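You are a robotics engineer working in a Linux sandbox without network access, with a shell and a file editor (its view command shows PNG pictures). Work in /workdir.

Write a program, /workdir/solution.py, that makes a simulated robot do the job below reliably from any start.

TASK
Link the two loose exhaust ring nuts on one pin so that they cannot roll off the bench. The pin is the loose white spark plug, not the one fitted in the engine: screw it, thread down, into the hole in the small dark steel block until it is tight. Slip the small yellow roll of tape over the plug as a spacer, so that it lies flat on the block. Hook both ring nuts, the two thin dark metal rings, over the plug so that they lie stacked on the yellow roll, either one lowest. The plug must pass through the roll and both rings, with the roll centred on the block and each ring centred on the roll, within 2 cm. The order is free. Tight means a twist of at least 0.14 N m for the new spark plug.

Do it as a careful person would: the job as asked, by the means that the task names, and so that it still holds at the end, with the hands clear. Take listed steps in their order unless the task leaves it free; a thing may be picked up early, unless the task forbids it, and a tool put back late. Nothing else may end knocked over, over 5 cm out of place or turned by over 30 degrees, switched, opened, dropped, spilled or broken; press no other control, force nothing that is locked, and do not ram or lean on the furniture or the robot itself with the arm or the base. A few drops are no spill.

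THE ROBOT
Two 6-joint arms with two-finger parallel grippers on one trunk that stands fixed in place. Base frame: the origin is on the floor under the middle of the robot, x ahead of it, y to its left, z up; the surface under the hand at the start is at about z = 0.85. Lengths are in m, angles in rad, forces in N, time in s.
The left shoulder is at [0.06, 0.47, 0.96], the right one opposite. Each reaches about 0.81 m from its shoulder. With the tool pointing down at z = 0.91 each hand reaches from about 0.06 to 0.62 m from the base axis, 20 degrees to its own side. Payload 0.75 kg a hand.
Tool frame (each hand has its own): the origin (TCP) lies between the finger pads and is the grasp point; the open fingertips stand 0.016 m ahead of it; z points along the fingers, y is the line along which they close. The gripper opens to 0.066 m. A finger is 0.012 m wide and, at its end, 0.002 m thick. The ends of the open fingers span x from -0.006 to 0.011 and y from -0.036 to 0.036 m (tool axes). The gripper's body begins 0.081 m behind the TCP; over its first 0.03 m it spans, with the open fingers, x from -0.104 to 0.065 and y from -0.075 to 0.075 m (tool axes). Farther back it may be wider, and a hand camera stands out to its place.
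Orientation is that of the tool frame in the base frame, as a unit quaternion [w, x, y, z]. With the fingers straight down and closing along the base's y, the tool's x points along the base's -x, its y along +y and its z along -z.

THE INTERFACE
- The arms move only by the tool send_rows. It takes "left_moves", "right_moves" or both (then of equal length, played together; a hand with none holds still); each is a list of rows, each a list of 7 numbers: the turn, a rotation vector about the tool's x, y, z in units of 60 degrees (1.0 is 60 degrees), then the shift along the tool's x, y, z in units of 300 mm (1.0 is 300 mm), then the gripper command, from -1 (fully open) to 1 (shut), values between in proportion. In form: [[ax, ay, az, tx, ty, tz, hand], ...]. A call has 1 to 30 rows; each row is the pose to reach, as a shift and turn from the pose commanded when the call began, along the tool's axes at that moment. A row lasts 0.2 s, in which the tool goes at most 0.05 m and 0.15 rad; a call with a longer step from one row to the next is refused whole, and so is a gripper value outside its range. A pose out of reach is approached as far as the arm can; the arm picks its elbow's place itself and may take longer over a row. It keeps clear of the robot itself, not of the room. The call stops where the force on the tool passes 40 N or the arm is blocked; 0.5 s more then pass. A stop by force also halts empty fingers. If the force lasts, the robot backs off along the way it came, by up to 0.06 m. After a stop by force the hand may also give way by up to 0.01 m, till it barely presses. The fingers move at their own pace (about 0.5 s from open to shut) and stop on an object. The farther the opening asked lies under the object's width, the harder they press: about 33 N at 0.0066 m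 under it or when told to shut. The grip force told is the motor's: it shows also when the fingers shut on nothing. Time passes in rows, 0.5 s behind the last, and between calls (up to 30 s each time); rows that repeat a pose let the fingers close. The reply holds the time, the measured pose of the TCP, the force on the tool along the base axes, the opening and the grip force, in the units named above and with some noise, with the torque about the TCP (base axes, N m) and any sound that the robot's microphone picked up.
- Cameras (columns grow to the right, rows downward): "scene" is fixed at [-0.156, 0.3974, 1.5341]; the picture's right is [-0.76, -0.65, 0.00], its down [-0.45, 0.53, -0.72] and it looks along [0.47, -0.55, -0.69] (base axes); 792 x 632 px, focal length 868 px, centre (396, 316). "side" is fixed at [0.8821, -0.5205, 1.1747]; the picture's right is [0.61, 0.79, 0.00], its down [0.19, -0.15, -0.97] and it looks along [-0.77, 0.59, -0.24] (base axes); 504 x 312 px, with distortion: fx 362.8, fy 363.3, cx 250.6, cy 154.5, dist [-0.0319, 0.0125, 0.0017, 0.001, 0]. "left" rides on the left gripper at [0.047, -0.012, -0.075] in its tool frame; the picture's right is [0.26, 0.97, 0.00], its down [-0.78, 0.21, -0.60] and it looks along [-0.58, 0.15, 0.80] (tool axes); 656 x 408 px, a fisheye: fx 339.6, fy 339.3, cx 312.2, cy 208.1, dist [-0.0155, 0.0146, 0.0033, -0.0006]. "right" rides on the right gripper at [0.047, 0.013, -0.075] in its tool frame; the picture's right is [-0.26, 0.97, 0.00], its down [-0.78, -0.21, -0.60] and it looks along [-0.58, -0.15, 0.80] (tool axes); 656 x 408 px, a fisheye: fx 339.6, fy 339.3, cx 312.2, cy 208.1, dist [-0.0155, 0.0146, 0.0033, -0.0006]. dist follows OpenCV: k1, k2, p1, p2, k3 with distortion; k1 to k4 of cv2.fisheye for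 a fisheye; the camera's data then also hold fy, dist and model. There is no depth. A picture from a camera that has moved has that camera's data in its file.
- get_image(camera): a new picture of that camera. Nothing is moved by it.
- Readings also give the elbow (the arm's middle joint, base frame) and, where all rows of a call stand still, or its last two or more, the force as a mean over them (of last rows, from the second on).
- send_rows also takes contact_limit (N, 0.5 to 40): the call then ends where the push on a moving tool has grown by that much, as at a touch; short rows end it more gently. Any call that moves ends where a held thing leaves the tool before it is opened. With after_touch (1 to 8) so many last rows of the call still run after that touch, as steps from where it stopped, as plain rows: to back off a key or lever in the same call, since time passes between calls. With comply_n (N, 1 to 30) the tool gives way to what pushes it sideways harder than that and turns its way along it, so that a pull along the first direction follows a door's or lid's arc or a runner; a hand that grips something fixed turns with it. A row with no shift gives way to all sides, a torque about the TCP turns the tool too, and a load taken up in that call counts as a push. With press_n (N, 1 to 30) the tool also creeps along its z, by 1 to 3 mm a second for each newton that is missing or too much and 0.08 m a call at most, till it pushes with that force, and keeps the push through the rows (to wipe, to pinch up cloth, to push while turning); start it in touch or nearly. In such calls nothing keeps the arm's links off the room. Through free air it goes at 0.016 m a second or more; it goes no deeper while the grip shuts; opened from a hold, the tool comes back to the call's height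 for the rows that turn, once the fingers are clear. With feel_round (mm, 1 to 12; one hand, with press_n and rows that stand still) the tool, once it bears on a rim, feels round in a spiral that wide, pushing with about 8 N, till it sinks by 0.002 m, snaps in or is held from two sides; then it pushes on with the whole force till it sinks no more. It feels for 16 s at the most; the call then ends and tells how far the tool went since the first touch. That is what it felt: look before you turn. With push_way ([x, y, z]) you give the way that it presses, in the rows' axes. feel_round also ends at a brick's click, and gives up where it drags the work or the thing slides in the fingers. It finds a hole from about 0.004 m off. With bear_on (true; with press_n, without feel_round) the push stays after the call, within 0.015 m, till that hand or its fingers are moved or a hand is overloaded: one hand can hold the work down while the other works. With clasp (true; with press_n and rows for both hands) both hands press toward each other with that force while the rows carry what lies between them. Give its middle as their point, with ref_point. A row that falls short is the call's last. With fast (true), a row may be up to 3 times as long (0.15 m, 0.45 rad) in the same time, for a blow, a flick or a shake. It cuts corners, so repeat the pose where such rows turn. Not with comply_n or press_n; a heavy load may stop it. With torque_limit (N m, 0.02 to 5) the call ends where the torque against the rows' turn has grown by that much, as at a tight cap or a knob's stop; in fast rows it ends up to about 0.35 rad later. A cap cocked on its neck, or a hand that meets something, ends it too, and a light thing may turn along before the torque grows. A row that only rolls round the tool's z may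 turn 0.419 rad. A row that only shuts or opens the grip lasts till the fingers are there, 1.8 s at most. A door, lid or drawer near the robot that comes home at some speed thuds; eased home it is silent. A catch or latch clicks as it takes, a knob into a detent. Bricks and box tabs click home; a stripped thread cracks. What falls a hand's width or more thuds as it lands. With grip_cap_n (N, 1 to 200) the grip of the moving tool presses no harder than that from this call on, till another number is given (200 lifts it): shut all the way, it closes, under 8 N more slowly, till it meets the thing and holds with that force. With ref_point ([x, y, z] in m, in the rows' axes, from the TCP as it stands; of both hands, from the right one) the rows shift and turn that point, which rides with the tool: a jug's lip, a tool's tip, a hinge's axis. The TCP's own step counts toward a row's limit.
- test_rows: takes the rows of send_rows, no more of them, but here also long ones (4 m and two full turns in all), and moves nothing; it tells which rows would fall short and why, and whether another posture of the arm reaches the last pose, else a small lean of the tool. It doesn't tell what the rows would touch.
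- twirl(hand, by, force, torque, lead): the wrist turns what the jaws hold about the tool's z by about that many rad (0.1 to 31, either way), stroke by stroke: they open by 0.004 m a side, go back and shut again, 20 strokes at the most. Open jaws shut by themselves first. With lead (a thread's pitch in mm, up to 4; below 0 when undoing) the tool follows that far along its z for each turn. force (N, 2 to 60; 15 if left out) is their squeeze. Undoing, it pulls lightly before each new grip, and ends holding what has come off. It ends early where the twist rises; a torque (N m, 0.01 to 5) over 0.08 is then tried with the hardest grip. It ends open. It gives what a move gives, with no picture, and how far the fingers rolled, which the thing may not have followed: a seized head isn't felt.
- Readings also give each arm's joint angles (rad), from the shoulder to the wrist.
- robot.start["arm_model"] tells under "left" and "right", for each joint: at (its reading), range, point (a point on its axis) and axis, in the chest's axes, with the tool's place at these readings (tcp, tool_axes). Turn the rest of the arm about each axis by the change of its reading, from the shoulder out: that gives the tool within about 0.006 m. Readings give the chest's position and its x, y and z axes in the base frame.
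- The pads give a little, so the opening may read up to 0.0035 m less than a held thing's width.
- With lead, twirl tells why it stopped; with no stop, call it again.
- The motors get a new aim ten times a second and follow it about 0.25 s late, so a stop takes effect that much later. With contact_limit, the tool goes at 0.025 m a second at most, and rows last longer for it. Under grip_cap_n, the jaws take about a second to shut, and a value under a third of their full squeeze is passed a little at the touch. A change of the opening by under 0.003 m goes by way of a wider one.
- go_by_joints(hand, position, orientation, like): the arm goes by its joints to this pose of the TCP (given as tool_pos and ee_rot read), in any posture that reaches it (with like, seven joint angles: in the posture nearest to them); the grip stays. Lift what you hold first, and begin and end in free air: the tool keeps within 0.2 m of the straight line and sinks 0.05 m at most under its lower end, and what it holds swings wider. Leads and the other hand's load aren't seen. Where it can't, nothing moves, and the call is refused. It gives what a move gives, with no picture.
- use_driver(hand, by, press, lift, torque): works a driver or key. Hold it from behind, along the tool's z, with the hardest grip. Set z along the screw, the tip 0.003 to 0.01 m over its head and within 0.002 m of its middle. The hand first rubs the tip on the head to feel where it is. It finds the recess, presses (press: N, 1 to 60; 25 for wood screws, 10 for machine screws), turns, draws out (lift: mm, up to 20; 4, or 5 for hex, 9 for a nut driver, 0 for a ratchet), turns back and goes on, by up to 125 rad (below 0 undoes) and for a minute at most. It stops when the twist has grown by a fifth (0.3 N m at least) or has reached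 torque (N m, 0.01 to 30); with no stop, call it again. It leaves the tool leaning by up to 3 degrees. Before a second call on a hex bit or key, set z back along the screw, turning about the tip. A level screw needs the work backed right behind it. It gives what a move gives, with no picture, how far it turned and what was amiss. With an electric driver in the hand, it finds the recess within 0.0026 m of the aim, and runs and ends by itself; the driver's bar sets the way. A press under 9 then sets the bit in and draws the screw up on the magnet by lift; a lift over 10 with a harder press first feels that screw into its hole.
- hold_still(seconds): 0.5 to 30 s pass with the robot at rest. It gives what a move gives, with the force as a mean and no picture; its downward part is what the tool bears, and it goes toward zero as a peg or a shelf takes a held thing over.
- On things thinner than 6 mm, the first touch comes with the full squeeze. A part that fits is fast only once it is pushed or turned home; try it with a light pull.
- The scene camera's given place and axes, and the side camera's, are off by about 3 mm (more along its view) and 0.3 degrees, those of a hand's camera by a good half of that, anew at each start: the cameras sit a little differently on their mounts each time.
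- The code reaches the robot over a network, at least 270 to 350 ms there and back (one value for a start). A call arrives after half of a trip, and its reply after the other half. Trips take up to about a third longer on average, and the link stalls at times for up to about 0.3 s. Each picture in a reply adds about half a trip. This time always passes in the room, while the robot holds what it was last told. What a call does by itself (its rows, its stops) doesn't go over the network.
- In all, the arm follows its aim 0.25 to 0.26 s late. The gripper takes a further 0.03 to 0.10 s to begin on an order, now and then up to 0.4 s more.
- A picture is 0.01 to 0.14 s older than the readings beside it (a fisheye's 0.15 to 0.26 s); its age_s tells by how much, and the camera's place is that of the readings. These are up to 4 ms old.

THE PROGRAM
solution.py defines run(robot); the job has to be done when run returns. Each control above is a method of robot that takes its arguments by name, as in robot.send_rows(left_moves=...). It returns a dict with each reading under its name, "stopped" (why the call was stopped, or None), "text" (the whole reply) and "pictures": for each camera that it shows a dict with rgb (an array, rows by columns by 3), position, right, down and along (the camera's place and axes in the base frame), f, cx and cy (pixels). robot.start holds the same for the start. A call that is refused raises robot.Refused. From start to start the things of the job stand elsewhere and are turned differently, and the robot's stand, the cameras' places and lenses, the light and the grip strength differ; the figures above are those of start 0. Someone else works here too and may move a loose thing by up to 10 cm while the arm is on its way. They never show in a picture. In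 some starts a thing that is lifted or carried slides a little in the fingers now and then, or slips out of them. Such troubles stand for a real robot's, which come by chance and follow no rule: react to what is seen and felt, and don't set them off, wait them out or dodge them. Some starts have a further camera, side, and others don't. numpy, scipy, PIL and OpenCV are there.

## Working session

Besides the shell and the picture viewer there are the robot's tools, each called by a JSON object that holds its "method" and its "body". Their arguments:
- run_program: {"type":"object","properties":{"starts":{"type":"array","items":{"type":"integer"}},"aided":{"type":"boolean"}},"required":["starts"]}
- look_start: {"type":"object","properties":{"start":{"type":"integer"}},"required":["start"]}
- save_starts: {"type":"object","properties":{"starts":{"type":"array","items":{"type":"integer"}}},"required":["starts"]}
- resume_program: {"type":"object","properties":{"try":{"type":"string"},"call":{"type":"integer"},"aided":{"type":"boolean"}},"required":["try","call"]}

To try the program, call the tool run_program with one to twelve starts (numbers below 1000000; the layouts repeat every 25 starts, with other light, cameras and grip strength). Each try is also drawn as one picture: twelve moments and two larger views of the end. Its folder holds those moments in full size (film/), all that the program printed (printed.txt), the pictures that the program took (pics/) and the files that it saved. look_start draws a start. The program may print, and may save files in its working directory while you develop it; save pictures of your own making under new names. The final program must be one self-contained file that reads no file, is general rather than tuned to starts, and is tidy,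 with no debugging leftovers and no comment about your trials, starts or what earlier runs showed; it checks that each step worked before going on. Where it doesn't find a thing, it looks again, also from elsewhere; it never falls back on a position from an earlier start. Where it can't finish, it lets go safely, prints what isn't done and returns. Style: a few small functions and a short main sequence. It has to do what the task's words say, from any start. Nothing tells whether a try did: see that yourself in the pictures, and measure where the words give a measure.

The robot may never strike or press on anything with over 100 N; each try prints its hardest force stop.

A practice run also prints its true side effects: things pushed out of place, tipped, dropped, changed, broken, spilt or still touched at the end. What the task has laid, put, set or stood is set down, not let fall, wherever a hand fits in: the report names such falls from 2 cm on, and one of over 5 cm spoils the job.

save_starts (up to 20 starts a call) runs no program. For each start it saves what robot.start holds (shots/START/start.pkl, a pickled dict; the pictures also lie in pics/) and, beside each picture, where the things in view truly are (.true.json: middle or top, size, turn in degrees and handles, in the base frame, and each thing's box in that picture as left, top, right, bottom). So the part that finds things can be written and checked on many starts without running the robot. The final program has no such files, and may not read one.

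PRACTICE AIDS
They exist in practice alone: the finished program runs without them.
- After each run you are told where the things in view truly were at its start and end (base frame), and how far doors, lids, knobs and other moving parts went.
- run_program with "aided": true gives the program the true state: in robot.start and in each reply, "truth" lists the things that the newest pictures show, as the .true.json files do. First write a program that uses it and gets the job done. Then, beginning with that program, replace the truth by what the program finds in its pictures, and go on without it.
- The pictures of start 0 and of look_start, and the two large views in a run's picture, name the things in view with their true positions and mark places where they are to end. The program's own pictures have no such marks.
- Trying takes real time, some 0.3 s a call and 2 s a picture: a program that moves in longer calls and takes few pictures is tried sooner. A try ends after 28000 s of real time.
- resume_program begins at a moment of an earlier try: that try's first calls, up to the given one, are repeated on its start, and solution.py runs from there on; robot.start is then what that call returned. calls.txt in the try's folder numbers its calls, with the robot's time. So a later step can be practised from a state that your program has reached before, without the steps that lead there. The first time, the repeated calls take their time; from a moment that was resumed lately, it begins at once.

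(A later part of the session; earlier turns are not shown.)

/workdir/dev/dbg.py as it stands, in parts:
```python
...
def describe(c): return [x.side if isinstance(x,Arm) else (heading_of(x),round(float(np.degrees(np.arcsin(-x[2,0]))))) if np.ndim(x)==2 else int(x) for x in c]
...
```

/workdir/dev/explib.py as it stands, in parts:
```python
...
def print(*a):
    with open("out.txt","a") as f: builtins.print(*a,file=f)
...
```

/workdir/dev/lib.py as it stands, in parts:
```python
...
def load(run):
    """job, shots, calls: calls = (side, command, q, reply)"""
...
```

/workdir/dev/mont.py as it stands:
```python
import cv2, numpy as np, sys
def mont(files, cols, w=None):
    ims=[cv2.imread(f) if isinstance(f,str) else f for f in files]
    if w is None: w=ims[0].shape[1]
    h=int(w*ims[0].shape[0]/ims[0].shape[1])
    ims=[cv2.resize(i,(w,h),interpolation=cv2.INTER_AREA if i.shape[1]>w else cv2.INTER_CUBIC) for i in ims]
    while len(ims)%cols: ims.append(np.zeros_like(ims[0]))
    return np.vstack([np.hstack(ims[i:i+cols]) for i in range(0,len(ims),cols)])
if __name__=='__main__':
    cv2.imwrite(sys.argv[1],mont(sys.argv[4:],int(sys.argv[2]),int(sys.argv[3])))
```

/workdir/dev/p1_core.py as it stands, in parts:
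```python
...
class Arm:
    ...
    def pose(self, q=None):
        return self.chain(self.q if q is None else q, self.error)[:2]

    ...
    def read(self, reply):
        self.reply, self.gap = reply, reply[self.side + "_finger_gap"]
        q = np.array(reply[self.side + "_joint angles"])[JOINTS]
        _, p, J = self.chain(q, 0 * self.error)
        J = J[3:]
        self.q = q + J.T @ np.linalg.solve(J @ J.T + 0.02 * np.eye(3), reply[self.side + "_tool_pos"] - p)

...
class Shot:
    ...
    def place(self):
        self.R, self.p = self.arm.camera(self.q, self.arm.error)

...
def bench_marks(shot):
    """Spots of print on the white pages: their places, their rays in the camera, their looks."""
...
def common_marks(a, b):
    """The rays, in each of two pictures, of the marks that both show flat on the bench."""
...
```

```bash
cd /workdir/dev; cat > an40.py <<'E'
exec(open('lib.py').read())
run=sys.argv[1]; a0,a1=int(sys.argv[2]),int(sys.argv[3])
job,shots,calls=load(run)
arms={a.side:a for a in job.arms}
for i,(n,k,o) in enumerate(job.log):
    if a0<=i<=a1:
        if n=='get_image':
            print(i,'IMG',[(t['name'].split()[-1],t['centre'],t.get('yaw'),t.get('tilt')) for t in o.get('truth',[]) if t['name'] in('new spark plug','spark plug stand')]); continue
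        side='left' if k.get('left_moves') else 'right'; a=arms[side]; a.read(o); R,p=a.pose()
        print(i,side,len(k[side+'_moves']),'t',o['t'],p,describe([R]),'gap',a.gap,o[side+'_wrist_force'],list(o.get('pictures',{}).keys()),[(t['name'].split()[-1],t['centre'],t.get('tilt')) for t in o.get('truth',[]) if t['name'] in('new spark plug',)],o['stopped'] or '', o.get('sound',''))
E
python3 an40.py 019_start0 1 45
```

```text
1 left 13 t 3.7 [0.1595 0.3632 1.1597] [(0, 0)] gap 0.066 [5.4, -7.7, 8.9] [] [('plug', [0.34, -0.15, 0.887], 0)]  
2 right 13 t 7.1 [ 0.3215 -0.1698  0.9527] [(49, 20)] gap 0.0401 [9.4, 12.3, -1.2] [] [('plug', [0.34, -0.15, 0.887], 0)]  
3 IMG [('stand', [0.428, -0.013, 0.861], 177.0, 0), ('plug', [0.34, -0.15, 0.887], -90.0, 0)]
4 right 4 t 9.4 [ 0.3289 -0.1638  0.9   ] [(49, 20)] gap 0.0401 [1.3, 2.2, 7.6] [] [('plug', [0.34, -0.15, 0.887], 0)]  
5 right 2 t 10.7 [ 0.3275 -0.1639  0.8971] [(49, 20)] gap 0.0401 [1.7, 2.0, 6.4] [] [('plug', [0.34, -0.15, 0.887], 0)]  
6 right 3 t 12.1 [ 0.3376 -0.1527  0.8869] [(49, 20)] gap 0.0401 [-9.6, -10.7, 0.7] [] [('plug', [0.34, -0.15, 0.887], 0)]  
7 right 2 t 13.3 [ 0.3396 -0.1519  0.8887] [(49, 20)] gap 0.0401 [-4.1, -4.8, -2.3] [] [('plug', [0.34, -0.15, 0.887], 0)]  
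8 right 2 t 14.7 [ 0.3402 -0.1523  0.889 ] [(49, 20)] gap 0.0211 [1.2, 0.4, 0.5] [] [('plug', [0.341, -0.151, 0.887], 0)]  
9 right 6 t 16.8 [ 0.3232 -0.17    0.9523] [(49, 20)] gap 0.0211 [9.3, 10.1, -4.5] [] [('plug', [0.324, -0.169, 0.95], 1)]  
10 right 13 t 20.3 [ 0.4237 -0.0016  0.9305] [(41, 20)] gap 0.0211 [-15.0, -22.6, -4.1] [] [('plug', [0.424, 0.0, 0.928], 0)]  
11 IMG [('stand', [0.428, -0.013, 0.861], 177.0, 0), ('plug', [0.425, 0.0, 0.928], -97.0, 0)]
12 right 2 t 22.2 [0.4235 0.0045 0.9174] [(41, 20)] gap 0.0211 [3.3, 2.9, 5.5] [] [('plug', [0.424, 0.006, 0.915], 0)]  
13 right 2 t 23.4 [0.422  0.0026 0.9131] [(41, 19)] gap 0.0211 [-3.7, -3.8, 2.7] [] [('plug', [0.423, 0.004, 0.911], 1)]  
14 right 4 t 25.0 [0.4245 0.0036 0.9108] [(41, 20)] gap 0.0211 [9.4, 14.7, 14.6] [] [('plug', [0.425, 0.005, 0.909], 2)]  
15 right 2 t 26.2 [0.4227 0.0007 0.9111] [(41, 19)] gap 0.0211 [-4.0, -6.9, -7.7] [] [('plug', [0.423, 0.002, 0.909], 1)]  
16 IMG [('stand', [0.428, -0.013, 0.861], 177.0, 0), ('plug', [0.423, 0.002, 0.909], -95.0, 1)]
17 right 5 t 28.8 [0.4227 0.0018 0.9516] [(41, 18)] gap 0.0211 [-2.0, -1.9, -9.6] [] [('plug', [0.423, 0.003, 0.95], 2)]  
18 right 13 t 32.2 [ 0.341  -0.15    0.9359] [(49, 21)] gap 0.0211 [9.8, 14.8, -1.5] [] [('plug', [0.342, -0.149, 0.934], 1)]  
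19 IMG [('stand', [0.428, -0.013, 0.861], 177.0, 0), ('plug', [0.342, -0.149, 0.934], -88.0, 1)]
20 right 4 t 34.4 [ 0.3414 -0.1495  0.8983] [(49, 22)] gap 0.0211 [1.6, 1.9, 5.5] [] [('plug', [0.342, -0.148, 0.896], 1)]  
21 right 2 t 35.6 [ 0.341  -0.1499  0.8941] [(49, 21)] gap 0.0211 [-0.2, -2.0, 5.5] [] [('plug', [0.342, -0.148, 0.892], 1)]  
22 right 5 t 37.5 [ 0.3408 -0.1482  0.8886] [(49, 21)] gap 0.0209 [5.4, 5.0, 15.5] [] [('plug', [0.342, -0.146, 0.887], 1)]  
23 right 2 t 38.9 [ 0.3403 -0.148   0.8879] [(49, 21)] gap 0.0398 [2.3, 1.0, 2.1] [] [('plug', [0.363, -0.116, 0.86], 96)]  
24 right 5 t 40.7 [ 0.3234 -0.1652  0.938 ] [(49, 21)] gap 0.0398 [0.1, 1.7, -9.6] [] [('plug', [0.363, -0.116, 0.86], 96)]  
25 right 13 t 44.1 [ 0.1988 -0.4025  1.1222] [(0, 0)] gap 0.066 [1.4, 2.3, -8.9] [] [('plug', [0.363, -0.116, 0.86], 96)]  
26 left 5 t 46.0 [0.2115 0.2874 1.1179] [(0, 0)] gap 0.066 [-5.4, 8.3, -7.6] [] []  
27 IMG [('stand', [0.428, -0.013, 0.861], 177.0, 0)]
28 left 4 t 48.1 [0.2504 0.2264 1.1083] [(0, 0)] gap 0.066 [-6.6, 9.6, -8.9] [] []  
29 IMG [('stand', [0.428, -0.013, 0.861], 177.0, 0)]
30 left 4 t 50.2 [0.2103 0.1677 1.101 ] [(0, 0)] gap 0.066 [-5.3, 12.5, -6.8] [] [('plug', [0.363, -0.116, 0.86], 96)]  
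31 IMG [('stand', [0.428, -0.013, 0.861], 177.0, 0), ('plug', [0.363, -0.116, 0.86], -11.0, 96)]
32 left 4 t 52.3 [0.2513 0.1091 1.0801] [(0, 0)] gap 0.066 [-8.7, 13.7, -10.4] [] [('plug', [0.363, -0.116, 0.86], 96)]  
33 IMG [('stand', [0.428, -0.013, 0.861], 177.0, 0), ('plug', [0.363, -0.116, 0.86], -11.0, 96)]
34 left 4 t 54.4 [0.2106 0.0483 1.0706] [(0, 0)] gap 0.066 [-3.7, 12.7, -5.4] [] [('plug', [0.363, -0.116, 0.86], 96)]  
35 IMG [('stand', [0.428, -0.013, 0.861], 177.0, 0), ('plug', [0.363, -0.116, 0.86], -11.0, 96)]
36 left 10 t 57.7 [0.2725 0.0555 1.0249] [(-45, 25)] gap 0.066 [5.5, -17.4, 4.3] [] [('plug', [0.363, -0.116, 0.86], 96)]  
37 IMG [('stand', [0.428, -0.013, 0.861], 177.0, 0), ('plug', [0.363, -0.116, 0.86], -11.0, 96)]
38 left 12 t 61.4 [0.2626 0.1194 1.0544] [(-100, 1)] gap 0.066 [-9.5, 13.6, -8.3] [] [('plug', [0.363, -0.116, 0.86], 96)]  
39 IMG [('stand', [0.428, -0.013, 0.861], 177.0, 0), ('plug', [0.363, -0.116, 0.86], -11.0, 96)]
40 left 12 t 65.1 [0.2608 0.1181 1.0614] [(-40, -10)] gap 0.066 [-7.2, 11.4, -5.3] [] [('plug', [0.363, -0.116, 0.86], 96)]  
41 IMG [('stand', [0.428, -0.013, 0.861], 177.0, 0), ('plug', [0.363, -0.116, 0.86], -11.0, 96)]
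42 left 16 t 69.6 [0.2323 0.1167 1.0653] [(45, 0)] gap 0.066 [10.0, -17.5, 7.3] [] [('plug', [0.363, -0.116, 0.86], 96)]  
43 IMG [('stand', [0.428, -0.013, 0.861], 177.0, 0), ('plug', [0.363, -0.116, 0.86], -11.0, 96)]
44 left 11 t 73.1 [0.2313 0.1385 1.031 ] [(0, 30)] gap 0.066 [3.5, -16.1, 2.8] [] [('plug', [0.363, -0.116, 0.86], 96)]  
45 IMG [('stand', [0.428, -0.013, 0.861], 177.0, 0), ('plug', [0.363, -0.116, 0.86], -11.0, 96)]
```

```bash
cd /workdir/dev; python3 an40.py 019_start12 15 34 | cut -c1-220; echo; python3 an40.py 019_start9 14 28| cut -c1-220; echo;  python3 an40.py 019_start14 8 22| cut -c1-220; echo; python3 an40.py 019_start6 1 24| cut -c1-220
```

```text
15 IMG [('stand', [0.333, -0.052, 0.861], -10.0, 0), ('plug', [0.33, -0.035, 0.91], -80.0, 1)]
16 right 9 t 29.3 [0.4077 0.0363 0.9059] [(57, 11)] gap 0.0208 [-2.6, -3.0, 3.5] [] [('plug', [0.407, 0.035, 0.905], 0)]  
17 right 3 t 30.8 [0.4083 0.0357 0.9053] [(57, 11)] gap 0.0208 [-2.3, -4.4, 2.7] [] [('plug', [0.408, 0.034, 0.904], 0)]  
18 right 3 t 32.2 [0.408  0.0359 0.9034] [(57, 11)] gap 0.0208 [8.0, 9.9, 5.8] [] [('plug', [0.408, 0.034, 0.903], 0)]  
19 right 3 t 33.8 [0.4075 0.035  0.9047] [(57, 10)] gap 0.019 [9.5, 14.1, 1.8] [] [('plug', [0.409, 0.037, 0.904], 0)]  
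20 right 4 t 35.5 [0.4055 0.0348 0.8881] [(57, 9)] gap 0.019 [12.5, 20.5, -2.7] [] [('plug', [0.407, 0.037, 0.887], 1)]  
21 right 4 t 37.2 [0.4064 0.0367 0.904 ] [(57, 10)] gap 0.019 [-4.1, -6.5, -10.1] [] [('plug', [0.408, 0.039, 0.903], 0)]  
22 right 5 t 39.0 [0.3983 0.0254 0.9582] [(57, 11)] gap 0.019 [0.5, 1.4, -6.7] [] [('plug', [0.399, 0.026, 0.955], 0)]  
23 right 13 t 42.5 [ 0.3419 -0.1433  0.9382] [(49, 11)] gap 0.019 [11.5, 14.8, 0.6] [] [('plug', [0.344, -0.141, 0.937], 1)]  
24 IMG [('stand', [0.333, -0.052, 0.861], -10.0, 0), ('plug', [0.344, -0.142, 0.937], -64.0, 1)]
25 right 4 t 44.8 [ 0.3397 -0.152   0.8967] [(48, 12)] gap 0.019 [1.9, 3.1, 6.4] [] [('plug', [0.341, -0.15, 0.895], 2)]  
26 right 2 t 46.1 [ 0.3386 -0.152   0.8907] [(49, 12)] gap 0.019 [-9.8, -13.6, -1.8] [] [('plug', [0.34, -0.15, 0.889], 1)]  
27 right 4 t 47.8 [ 0.3397 -0.1495  0.8886] [(49, 12)] gap 0.019 [-2.1, -4.2, 10.8] [] [('plug', [0.341, -0.147, 0.887], 1)]  
28 right 2 t 49.3 [ 0.3398 -0.1499  0.8889] [(49, 12)] gap 0.04 [-6.5, -7.5, -1.1] [] [('plug', [0.382, -0.126, 0.86], 96)]  
29 right 4 t 51.0 [ 0.3307 -0.1579  0.9449] [(49, 12)] gap 0.04 [1.3, -0.6, -9.3] [] [('plug', [0.382, -0.126, 0.86], 96)]  
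30 right 13 t 54.5 [ 0.1976 -0.3999  1.1254] [(1, 1)] gap 0.066 [7.4, 6.0, 8.3] [] [('plug', [0.382, -0.126, 0.86], 96)]  
31 left 5 t 56.4 [0.2104 0.2868 1.1141] [(0, 0)] gap 0.066 [-5.5, 8.8, -9.1] [] []  
32 IMG [('stand', [0.333, -0.052, 0.861], -10.0, 0), ('plug', [0.382, -0.126, 0.86], -40.0, 96)]
33 left 4 t 58.6 [0.251  0.2269 1.109 ] [(0, 0)] gap 0.066 [-7.7, 8.9, -8.5] [] [('plug', [0.382, -0.126, 0.86], 96)]  
34 IMG [('stand', [0.333, -0.052, 0.861], -10.0, 0), ('plug', [0.382, -0.126, 0.86], -40.0, 96)]

14 right 3 t 25.7 [0.3371 0.012  0.9145] [(59, 10)] gap 0.0217 [0.2, 3.3, 5.8] [] [('plug', [0.341, 0.013, 0.913], 1)]  
15 right 5 t 27.7 [0.3384 0.0107 0.9099] [(59, 10)] gap 0.0217 [0.5, 3.2, 12.1] [] [('plug', [0.343, 0.012, 0.909], 1)]  
16 right 2 t 29.0 [0.3388 0.0109 0.9152] [(59, 10)] gap 0.0217 [-4.2, -7.8, -5.7] [] [('plug', [0.343, 0.012, 0.914], 0)]  
17 IMG [('stand', [0.346, -0.005, 0.861], 79.0, 0), ('plug', [0.343, 0.012, 0.914], -84.0, 0)]
18 right 4 t 31.5 [0.3371 0.0086 0.948 ] [(59, 9)] gap 0.0217 [-1.1, 0.9, -9.3] [] [('plug', [0.342, 0.009, 0.946], 1)]  
19 right 13 t 35.0 [ 0.3395 -0.0974  0.934 ] [(54, 10)] gap 0.0217 [10.7, 16.2, 0.0] [] [('plug', [0.344, -0.097, 0.932], 1)]  
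20 IMG [('stand', [0.346, -0.005, 0.861], 79.0, 0), ('plug', [0.344, -0.097, 0.932], -89.0, 1)]
21 right 4 t 37.3 [ 0.334  -0.1     0.8994] [(53, 10)] gap 0.0217 [2.1, 2.9, 5.8] [] [('plug', [0.338, -0.099, 0.898], 0)]  
22 right 2 t 38.7 [ 0.3356 -0.101   0.8921] [(54, 9)] gap 0.0217 [-10.4, -12.7, -1.2] [] [('plug', [0.34, -0.1, 0.89], 1)]  
23 right 5 t 40.5 [ 0.3369 -0.0992  0.8882] [(53, 10)] gap 0.0217 [-2.6, -3.9, 10.7] [] [('plug', [0.341, -0.098, 0.887], 0)]  
24 right 2 t 42.0 [ 0.337  -0.0992  0.8883] [(53, 10)] gap 0.0397 [-3.0, -3.8, -1.5] [] [('plug', [0.342, -0.076, 0.867], 71)]  
25 right 4 t 43.7 [ 0.3312 -0.1052  0.9424] [(53, 9)] gap 0.0397 [0.4, 1.3, -9.5] [] [('plug', [0.342, -0.076, 0.867], 71)]  
26 right 13 t 47.2 [ 0.1956 -0.4062  1.1199] [(0, 2)] gap 0.0657 [8.2, 5.4, 7.0] [] []  
27 left 5 t 49.1 [0.2087 0.2854 1.1171] [(0, 0)] gap 0.066 [-5.1, 9.0, -8.1] [] []  
28 IMG [('stand', [0.346, -0.005, 0.861], 79.0, 0)]

8 left 2 t 15.2 [ 0.3471 -0.0423  0.8892] [(-61, 20)] gap 0.0218 [3.8, -8.4, 2.3] [] [('plug', [0.342, -0.049, 0.887], 1)]  
9 left 5 t 17.0 [ 0.3347 -0.0202  0.943 ] [(-61, 19)] gap 0.0218 [11.6, -19.8, -2.1] [] [('plug', [0.33, -0.026, 0.941], 1)]  
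10 left 13 t 20.5 [0.3541 0.0631 0.9331] [(-43, 20)] gap 0.0218 [9.2, -16.5, -1.8] [] [('plug', [0.351, 0.057, 0.931], 1)]  
11 IMG [('stand', [0.355, 0.068, 0.861], -55.0, 0), ('plug', [0.351, 0.058, 0.931], -71.0, 1)]
12 left 3 t 22.7 [0.3543 0.0638 0.959 ] [(-43, 20)] gap 0.0218 [0.5, -2.5, -10.0] [] [('plug', [0.351, 0.058, 0.957], 1)]  
13 left 13 t 26.1 [ 0.3476 -0.0436  0.9335] [(-61, 18)] gap 0.0218 [-10.3, 19.6, -3.4] [] [('plug', [0.343, -0.05, 0.931], 3)]  
14 IMG [('stand', [0.355, 0.068, 0.861], -55.0, 0), ('plug', [0.343, -0.05, 0.931], -89.0, 3)]
15 left 4 t 28.3 [ 0.3476 -0.0448  0.8914] [(-61, 18)] gap 0.0218 [1.2, -1.4, 5.9] [] [('plug', [0.343, -0.051, 0.889], 3)]  
16 left 5 t 30.1 [ 0.3476 -0.0456  0.889 ] [(-61, 19)] gap 0.0218 [4.3, -7.8, 13.8] [] [('plug', [0.343, -0.052, 0.887], 3)]  
17 left 2 t 31.8 [ 0.3472 -0.0456  0.8892] [(-61, 19)] gap 0.0398 [0.1, -0.1, -0.2] [] [('plug', [0.343, -0.048, 0.887], 0)]  
18 left 4 t 33.4 [ 0.3338 -0.0306  0.938 ] [(-61, 18)] gap 0.0398 [11.1, -21.7, -1.9] [] [('plug', [0.343, -0.048, 0.887], 0)]  
19 left 23 t 39.0 [0.1555 0.3635 1.1616] [(0, 1)] gap 0.0658 [4.8, -7.3, 8.7] [] []  
20 left 5 t 40.8 [0.2147 0.2885 1.1201] [(0, 0)] gap 0.0658 [-5.3, 7.1, -8.5] [] [('plug', [0.343, -0.048, 0.887], 0)]  
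21 IMG [('stand', [0.355, 0.068, 0.861], -55.0, 0), ('plug', [0.343, -0.048, 0.887], -91.0, 0)]
22 left 4 t 43.0 [0.2497 0.227  1.1091] [(0, 0)] gap 0.0658 [-6.0, 9.6, -7.3] [] [('plug', [0.343, -0.048, 0.887], 0)]  

1 left 13 t 3.7 [0.1589 0.3635 1.1615] [(0, 0)] gap 0.066 [4.6, -8.1, 9.9] [] [('plug', [0.39, -0.15, 0.887], 0)]  
2 right 13 t 7.2 [ 0.3839 -0.1517  0.9564] [(44, 0)] gap 0.04 [0.3, 0.6, 5.6] [] [('plug', [0.39, -0.15, 0.887], 0)]  
3 IMG [('stand', [0.365, -0.052, 0.861], 141.0, 0), ('plug', [0.39, -0.15, 0.887], -90.0, 0)]
4 right 5 t 9.6 [ 0.371  -0.1661  0.8948] [(44, -1)] gap 0.04 [3.7, 2.8, 5.2] [] [('plug', [0.39, -0.15, 0.887], 0)]  
5 right 2 t 10.8 [ 0.3723 -0.1648  0.8947] [(44, 0)] gap 0.04 [1.5, 0.4, -6.6] [] [('plug', [0.39, -0.15, 0.887], 0)]  
6 right 3 t 12.2 [ 0.3859 -0.1512  0.8912] [(45, 1)] gap 0.04 [-11.0, -11.3, -1.6] [] [('plug', [0.39, -0.15, 0.887], 0)]  
7 right 2 t 13.4 [ 0.3845 -0.1513  0.889 ] [(44, 0)] gap 0.04 [2.0, -0.8, 3.7] [] [('plug', [0.39, -0.15, 0.887], 0)]  
8 right 2 t 14.6 [ 0.3849 -0.1522  0.8869] [(44, 0)] gap 0.04 [-6.8, -7.9, 0.2] [] [('plug', [0.39, -0.15, 0.887], 0)]  
9 right 2 t 15.8 [ 0.3837 -0.1515  0.8863] [(44, 0)] gap 0.04 [10.9, 11.5, 0.4] [] [('plug', [0.39, -0.15, 0.887], 0)]  
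10 right 2 t 17.1 [ 0.3848 -0.1527  0.8869] [(45, 0)] gap 0.04 [-1.3, -2.1, -6.5] [] [('plug', [0.39, -0.15, 0.887], 0)]  
11 right 2 t 18.3 [ 0.3852 -0.1509  0.889 ] [(44, 0)] gap 0.04 [4.7, 5.0, -3.9] [] [('plug', [0.39, -0.15, 0.887], 0)]  
12 right 2 t 19.7 [ 0.3856 -0.1508  0.8889] [(44, 0)] gap 0.0205 [7.4, 7.7, 1.9] [] [('plug', [0.389, -0.15, 0.887], 0)]  
13 right 5 t 21.5 [ 0.3841 -0.1535  0.9549] [(44, -1)] gap 0.0096 [0.1, 0.0, -8.5] [] [('plug', [0.388, -0.152, 0.918], 1)]  
14 right 13 t 24.9 [ 0.3672 -0.0346  0.9444] [(64, 2)] gap 0.0099 [-5.7, -16.0, 8.7] [] [('plug', [0.372, -0.037, 0.909], 8)]  
15 IMG [('stand', [0.365, -0.052, 0.861], 141.0, 0), ('plug', [0.371, -0.036, 0.909], -47.0, 8)]
16 right 3 t 27.0 [ 0.3697 -0.0272  0.9407] [(65, 4)] gap 0.0099 [10.2, 9.4, 32.5] [] [('plug', [0.373, -0.032, 0.909], 15)]  
17 right 3 t 28.4 [ 0.3683 -0.0366  0.9184] [(64, 1)] gap 0.0099 [2.8, -2.5, 29.7] [] [('plug', [0.371, -0.038, 0.909], 5)]  
18 right 2 t 29.6 [ 0.3682 -0.0365  0.9168] [(64, 0)] gap 0.0096 [-12.3, -24.1, 26.7] [] [('plug', [0.371, -0.038, 0.909], 4)]  
19 right 2 t 30.8 [ 0.3683 -0.0355  0.9167] [(64, 0)] gap 0.0096 [8.9, 2.1, 37.5] [] [('plug', [0.371, -0.038, 0.909], 4)]  
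20 right 5 t 32.1 [ 0.3684 -0.0354  0.9173] [(64, 1)] gap 0.0096 [-0.8, -3.2, -0.8] [] [('plug', [0.371, -0.037, 0.909], 4)] stopped in row 3 (right hand): the force on the tool passed its limit at 45 N (the readings are
21 right 4 t 33.7 [ 0.3578 -0.0313  0.9283] [(64, -2)] gap 0.0096 [-14.7, -20.0, -5.2] [] [('plug', [0.36, -0.033, 0.92], 7)]  
22 right 13 t 37.1 [ 0.3846 -0.1489  0.9129] [(45, -1)] gap 0.0096 [13.6, 14.1, -1.0] [] [('plug', [0.386, -0.15, 0.905], 6)]  
23 IMG [('stand', [0.365, -0.053, 0.861], 141.0, 0), ('plug', [0.386, -0.15, 0.905], -68.0, 6)]
24 right 2 t 38.8 [ 0.3882 -0.1494  0.8991] [(45, 3)] gap 0.0096 [12.9, 13.1, -1.4] [] [('plug', [0.39, -0.149, 0.891], 1)]  
```

```bash
cd /workdir/dev; python3 an40.py 019_start6 24 80 | cut -c1-200 | grep -v IMG; cat > an41.py <<'E'
import pickle,numpy as np,sys,glob
np.set_printoptions(suppress=True,linewidth=200,precision=1)
for f in sorted(glob.glob(f'/workdir/runs/{sys.argv[1]}/bearings*.pkl')):
    e=pickle.load(open(f,'rb'))
    print(f); print(e[0][0]*1e3); print(e[0][1]*1e3); print(len(e[2]))
E
python3 an41.py 019_start6
```

```text
24 right 2 t 38.8 [ 0.3882 -0.1494  0.8991] [(45, 3)] gap 0.0096 [12.9, 13.1, -1.4] [] [('plug', [0.39, -0.149, 0.891], 1)]  
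25 right 5 t 40.6 [ 0.389  -0.1492  0.8947] [(44, 4)] gap 0.0096 [4.1, 5.9, 10.9] [] [('plug', [0.391, -0.149, 0.887], 0)]  
26 right 2 t 42.0 [ 0.3888 -0.1489  0.8948] [(44, 5)] gap 0.0397 [10.4, 9.8, 1.1] [] [('plug', [0.398, -0.156, 0.887], 16)]  
27 right 4 t 43.6 [ 0.3852 -0.153   0.9558] [(44, 5)] gap 0.0397 [-0.4, 1.1, -8.3] [] [('plug', [0.391, -0.149, 0.887], 0)]  
28 right 13 t 47.1 [ 0.1978 -0.4038  1.1219] [(0, 1)] gap 0.0657 [6.3, 4.9, 6.5] [] [('plug', [0.391, -0.15, 0.887], 0)]  
29 left 5 t 48.9 [0.2109 0.2859 1.1148] [(0, -1)] gap 0.066 [-6.1, 9.8, -8.8] [] [('plug', [0.391, -0.15, 0.887], 0)]  
31 left 4 t 51.0 [0.2506 0.2286 1.1093] [(0, 0)] gap 0.066 [-6.8, 11.2, -9.3] [] [('plug', [0.391, -0.15, 0.887], 0)]  
33 left 4 t 53.0 [0.2106 0.1668 1.0999] [(0, 0)] gap 0.066 [-5.0, 12.9, -8.8] [] [('plug', [0.391, -0.15, 0.887], 0)]  
35 left 4 t 55.1 [0.2505 0.1075 1.0789] [(0, 0)] gap 0.066 [-9.4, 15.9, -10.3] [] [('plug', [0.391, -0.15, 0.887], 0)]  
37 left 4 t 57.1 [0.2134 0.0473 1.0697] [(0, 0)] gap 0.066 [-7.1, 21.3, -11.1] [] [('plug', [0.391, -0.15, 0.887], 0)]  
39 left 10 t 60.4 [0.2714 0.0564 1.0283] [(-45, 25)] gap 0.066 [6.9, -18.1, 5.2] [] [('plug', [0.391, -0.15, 0.887], 0)]  
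41 left 12 t 64.0 [0.2617 0.1198 1.0514] [(-100, 0)] gap 0.066 [-9.6, 15.5, -9.9] [] [('plug', [0.391, -0.15, 0.887], 0)]  
43 left 12 t 67.7 [0.2613 0.1173 1.0606] [(-40, -10)] gap 0.066 [-11.2, 16.9, -10.4] [] [('plug', [0.391, -0.15, 0.887], 0)]  
45 left 16 t 72.2 [0.2319 0.1183 1.068 ] [(45, 0)] gap 0.066 [9.2, -17.4, 7.1] [] [('plug', [0.391, -0.15, 0.887], 0)]  
47 left 11 t 75.7 [0.231  0.1374 1.0318] [(0, 30)] gap 0.066 [2.9, -16.7, 3.4] [] [('plug', [0.391, -0.15, 0.887], 0)]  
49 left 13 t 79.5 [0.1587 0.363  1.16  ] [(0, 0)] gap 0.066 [-0.1, -1.8, -9.6] [] [('plug', [0.391, -0.15, 0.887], 0)]  
50 right 4 t 81.2 [ 0.2106 -0.3192  1.0969] [(0, 0)] gap 0.0657 [-4.1, -7.3, -6.1] [] [('plug', [0.391, -0.15, 0.887], 0)]  
52 right 3 t 83.0 [ 0.2606 -0.2706  1.1007] [(0, 0)] gap 0.0657 [-8.9, -6.7, -6.1] [] [('plug', [0.391, -0.15, 0.887], 0)]  
54 right 4 t 85.1 [ 0.2134 -0.2116  1.0996] [(0, 0)] gap 0.0657 [-3.4, -9.8, -7.7] [] [('plug', [0.391, -0.15, 0.887], 0)]  
56 right 4 t 87.1 [ 0.2587 -0.1524  1.0904] [(0, 0)] gap 0.0657 [-8.8, -10.0, -9.4] [] [('plug', [0.391, -0.15, 0.887], 0)]  
58 right 4 t 89.2 [ 0.2117 -0.0903  1.0899] [(0, 0)] gap 0.0657 [-6.0, -15.6, -9.0] [] [('plug', [0.391, -0.15, 0.887], 0)]  
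60 right 3 t 91.1 [ 0.2403 -0.0353  1.0706] [(0, 0)] gap 0.0657 [-8.2, -18.4, -9.5] [] [('plug', [0.391, -0.15, 0.887], 0)]  
62 right 10 t 94.3 [ 0.2849 -0.0974  1.0292] [(44, 25)] gap 0.0657 [5.5, 14.4, 3.5] [] [('plug', [0.391, -0.15, 0.887], 0)]  
64 right 12 t 98.0 [ 0.2824 -0.201   1.0324] [(100, 1)] gap 0.0657 [-8.9, -8.5, -6.3] [] [('plug', [0.391, -0.15, 0.887], 0)]  
66 right 12 t 101.6 [ 0.2814 -0.2016  1.0299] [(40, -15)] gap 0.0657 [-9.7, -10.4, -6.7] [] [('plug', [0.391, -0.15, 0.887], 0)]  
68 right 18 t 106.5 [ 0.2824 -0.2034  1.0291] [(-55, 0)] gap 0.0657 [8.4, 8.1, 2.9] [] [('plug', [0.391, -0.15, 0.887], 0)]  
70 right 12 t 110.2 [ 0.2502 -0.2218  1.0216] [(0, 30)] gap 0.0657 [5.4, 10.9, 3.7] [] [('plug', [0.391, -0.15, 0.887], 0)]  
72 right 13 t 144.0 [ 0.1961 -0.397   1.1182] [(2, 0)] gap 0.0657 [0.2, 3.0, -7.1] [] [('plug', [0.391, -0.15, 0.887], 0)]  
73 left 5 t 145.8 [0.2092 0.2523 1.1188] [(0, 0)] gap 0.066 [-5.1, 10.2, -8.4] [] [('plug', [0.391, -0.15, 0.887], 0)]  
75 left 4 t 147.9 [0.2503 0.1956 1.1107] [(1, 0)] gap 0.066 [-8.4, 11.3, -9.0] [] [('plug', [0.391, -0.15, 0.887], 0)]  
77 left 4 t 149.9 [0.2121 0.1363 1.1   ] [(1, 0)] gap 0.066 [-5.6, 15.3, -9.8] [] [('plug', [0.391, -0.15, 0.887], 0)]  
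79 left 4 t 152.0 [0.251  0.0763 1.0787] [(1, 0)] gap 0.066 [-10.5, 19.2, -12.0] [] [('plug', [0.391, -0.15, 0.887], 0)]  
/workdir/runs/019_start6/bearings.pkl
[-10.2 -11.    5.1  32.9  21.6   3.8   0.9  -1.    0.2   0.9   5.3   0.1  -1.9  -2.5   0.1  -1.6  -0.5  -0.3]
[ 22.1   3.8   0.2 -78.4  27.   -8.8  -0.9   1.   -3.7   2.4  -0.7   0.1  -0.8  -0.6   0.2   0.4  -1.8  -0.9]
117
/workdir/runs/019_start6/bearings1.pkl
[  0.  -11.9   3.9  33.4  22.8   3.5   0.    0.   -0.6   2.6   4.3  -0.   -1.3  -1.4   0.1  -2.   -0.4  -0.6]
[  0.    4.8   1.8 -75.   22.7 -10.3  -0.    0.   -0.9   1.7   0.3  -0.    1.1  -2.7   0.1   1.1  -1.2   0. ]
111
/workdir/runs/019_start6/bearings2.pkl
[-10.2 -12.1   3.4  33.5  24.7   3.9   0.8  -2.   -0.7   3.6   2.    0.1   1.2  -1.7  -0.   -1.7   0.6  -0.2]
[ 19.3   6.2   3.8 -73.9  22.8  -8.2  -0.8   2.    0.1  -0.2  -2.    0.1  -0.3  -2.8   0.2   1.   -1.5   0. ]
115
/workdir/runs/019_start6/bearings3.pkl
[-10.6  -1.    5.   34.3  21.3   4.8   0.9  -0.    1.6  -9.7  10.3   0.1  -0.9  -2.1   0.1  -1.6  -0.5  -0.4]
[ 22.1  10.2   0.4 -73.3  22.7 -10.2  -0.9   0.    0.1   1.4  -0.9   0.1   1.   -3.8   0.1   1.1  -1.3  -0.2]
122
```

```bash
cd /workdir/dev; python3 an40.py 019_start9 1 900 | grep -B3 -A2 stopped | grep -v IMG| cut -c1-200 | head -30; echo; python3 an40.py 019_start14 1 900 | grep -B3 -A2 stopped | grep -v IMG| cut -c1-200 | head -30
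```

```text
376 right 12 t 829.1 [ 0.2399 -0.2442  1.0223] [(0, 31)] gap 0.0657 [4.6, 9.1, 1.4] [] [('plug', [0.342, -0.076, 0.867], 71)]  
378 right 13 t 863.2 [ 0.1985 -0.4012  1.1176] [(0, 0)] gap 0.0657 [2.1, 2.9, -5.1] [] [('plug', [0.342, -0.076, 0.867], 71)]  
379 left 22 t 868.3 [0.3279 0.3839 0.994 ] [(-50, 46)] gap 0.036 [-1.0, 1.4, -6.2] [] [] stopped in row 21 (left hand): the force on the tool passed its limit at 45 N (the readings are from after the 
380 left 16 t 872.4 [0.1615 0.3604 1.159 ] [(1, 0)] gap 0.066 [3.4, 0.7, -7.6] [] []  
381 left 6 t 874.5 [0.2326 0.2547 1.1184] [(0, 0)] gap 0.066 [-5.9, 9.1, -8.0] [] []  
--
422 right 12 t 940.8 [ 0.2731 -0.2537  1.0242] [(0, 30)] gap 0.0657 [6.4, 11.1, 3.8] [] [('plug', [0.342, -0.076, 0.867], 71)]  
424 right 13 t 974.9 [ 0.1987 -0.4051  1.1166] [(0, 0)] gap 0.0657 [2.2, 2.0, -7.5] [] []  
425 left 14 t 977.9 [0.3361 0.3975 1.0138] [(13, 37)] gap 0.04 [-5.2, 4.7, -6.9] [] [] stopped in row 11 (left hand): the force on the tool passed its limit at 40 N (the readings are from after the st
426 left 13 t 981.4 [0.1611 0.3629 1.1622] [(-1, 0)] gap 0.066 [-0.1, -3.9, -8.7] [] []  

177 right 12 t 359.7 [ 0.2776 -0.2457  1.0227] [(-1, 30)] gap 0.0659 [5.9, 10.9, 4.0] [] [('plug', [0.386, -0.067, 0.86], 96)]  
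179 right 13 t 393.7 [ 0.1986 -0.4028  1.121 ] [(0, 0)] gap 0.0659 [0.2, 2.2, -8.4] [] []  
180 left 25 t 399.2 [0.3131 0.361  0.9622] [(123, -24)] gap 0.0298 [-4.5, -0.1, -1.2] [] [] stopped in row 24 (left hand): the force on the tool passed its limit at 40 N (the readings are from after t
181 left 25 t 405.0 [0.1633 0.3595 1.1604] [(0, 0)] gap 0.0658 [3.5, -0.6, -6.7] [] []  
182 left 5 t 406.9 [0.2175 0.289  1.1201] [(0, 0)] gap 0.0658 [-5.8, 8.0, -6.4] [] []  
--
223 right 12 t 469.9 [ 0.2543 -0.222   1.0226] [(0, 30)] gap 0.0659 [5.0, 11.8, 3.7] [] [('plug', [0.386, -0.067, 0.86], 96)]  
225 right 13 t 503.9 [ 0.1995 -0.4024  1.1186] [(0, 0)] gap 0.0659 [0.3, 2.4, -8.5] [] []  
226 left 18 t 508.0 [0.3057 0.4342 0.9793] [(-60, 38)] gap 0.03 [-5.2, -2.5, -1.4] [] [] stopped in row 17 (left hand): the force on the tool passed its limit at 57 N (the readings are from after the 
227 left 14 t 511.6 [0.162  0.3581 1.1609] [(0, 0)] gap 0.0659 [3.9, -0.9, -6.8] [] []  
228 left 5 t 513.5 [0.2066 0.2583 1.1185] [(0, -1)] gap 0.0659 [-3.6, 6.9, -4.7] [] [('plug', [0.386, -0.067, 0.86], 96)]  
--
318 right 12 t 690.5 [ 0.2748 -0.2501  1.0242] [(0, 30)] gap 0.0659 [5.6, 11.0, 5.0] [] [('plug', [0.386, -0.067, 0.86], 96)]  
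320 right 13 t 724.4 [ 0.1975 -0.4026  1.12  ] [(0, 0)] gap 0.0659 [2.0, 2.1, -8.3] [] []  
321 left 25 t 729.7 [0.3112 0.3628 0.9682] [(120, -22)] gap 0.03 [-1.3, 0.2, -5.8] [] [] stopped in row 23 (left hand): the force on the tool passed its limit at 40 N (the readings are from after the 
322 left 25 t 735.6 [0.16   0.359  1.1619] [(-1, 0)] gap 0.0659 [3.1, -0.6, -6.7] [] []  
323 left 5 t 737.4 [0.2252 0.2902 1.1195] [(0, 0)] gap 0.0659 [-6.8, 7.5, -8.0] [] []  
```

```bash
cd /workdir/dev; cat > an42.py <<'E'
exec(open('lib.py').read())
def surveys(shots):
    out=[];i=0
    while i<len(shots):
        s=shots[i:i+21]
        if len(s)==21 and all(x.arm.side=='left' for x in s[:10]) and all(x.arm.side=='right' for x in s[10:]) and all(x.p[2]>1.05 for x in s): out.append(s); i+=21
        else: i+=1
    return out
if __name__=='__main__':
  for run in sys.argv[1:]:
    job,shots,calls=load(run)
    for S in surveys(shots)[:3]:
        for a in job.arms: a.error=0*a.error
        for s in S: s.place()
        marks=[bench_marks(s) for s in S]
        n=np.zeros((21,21),int)
        for i in range(21):
            for j in range(i): n[i,j]=len(common_marks(marks[i],marks[j])[0])
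        print(run,S[0].call,'marks',[len(m[0]) for m in marks],'LL',(n[:10,:10]>0).sum(),'RR',(n[10:,10:]>0).sum(),'LR',(n[10:,:10]>0).sum(),n[10:,:10].sum())
E
python3 an42.py 015_start0 015_start12 015_start14 015_start20 015_start6 015_start9 019_start6 019_start20 019_start0
```

```text
015_start0 3 marks [333, 319, 281, 334, 287, 407, 158, 311, 157, 325, 273, 620, 432, 558, 343, 217, 593, 1055, 882, 840, 590] LL 27 RR 34 LR 8 175
015_start12 3 marks [464, 470, 405, 570, 449, 701, 262, 557, 228, 550, 315, 907, 696, 916, 416, 275, 886, 1165, 1067, 878, 809] LL 35 RR 34 LR 28 679
015_start14 3 marks [315, 419, 327, 526, 321, 701, 268, 409, 424, 494, 287, 676, 428, 960, 671, 736, 1103, 994, 907, 803, 576] LL 33 RR 35 LR 21 449
015_start20 3 marks [378, 477, 362, 512, 235, 933, 446, 741, 414, 757, 77, 440, 390, 786, 642, 570, 1014, 1010, 887, 945, 905] LL 29 RR 26 LR 12 270
015_start6 3 marks [252, 357, 369, 543, 252, 667, 419, 525, 197, 571, 135, 768, 648, 838, 471, 403, 959, 1179, 937, 886, 969] LL 33 RR 25 LR 8 170
015_start9 3 marks [426, 491, 383, 527, 434, 1001, 331, 728, 329, 673, 422, 1068, 829, 903, 798, 755, 1054, 1023, 1063, 937, 1172] LL 33 RR 45 LR 33 836
019_start6 30 marks [257, 331, 295, 453, 208, 447, 345, 513, 179, 425, 239, 747, 575, 802, 438, 262, 953, 1161, 825, 566, 741] LL 32 RR 32 LR 0 0
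019_start6 74 marks [299, 355, 276, 459, 143, 611, 384, 607, 210, 440, 41, 575, 439, 799, 444, 361, 931, 1076, 834, 636, 625] LL 29 RR 27 LR 2 33
019_start6 315 marks [247, 395, 388, 557, 228, 696, 474, 668, 202, 478, 162, 874, 770, 883, 650, 399, 1040, 1244, 1007, 861, 1019] LL 32 RR 33 LR 9 179
019_start20 47 marks [256, 388, 268, 382, 88, 889, 456, 732, 215, 587, 0, 204, 444, 904, 587, 512, 1021, 986, 838, 926, 763] LL 22 RR 28 LR 14 349
019_start0 27 marks [183, 303, 213, 254, 161, 293, 147, 321, 117, 255, 87, 458, 356, 456, 199, 163, 442, 1077, 823, 703, 520] LL 23 RR 30 LR 9 197
019_start0 323 marks [225, 271, 195, 297, 136, 402, 108, 304, 101, 258, 56, 424, 232, 452, 330, 159, 691, 1036, 780, 743, 461] LL 21 RR 30 LR 11 237
```

```bash
cd /workdir/dev; cat > an43.py <<'E'
exec(open('lib.py').read())
exec(open('an42.py').read().split("if __name__")[0].split("\n",1)[1])
job,shots,calls=load(sys.argv[1]); S=surveys(shots)[int(sys.argv[2])]
cv2.imwrite('/tmp/a.png',mont([s.rgb[...,::-1].copy() for s in S],4,460))
E
python3 an43.py 019_start6 0
```

```text
(no output)
```

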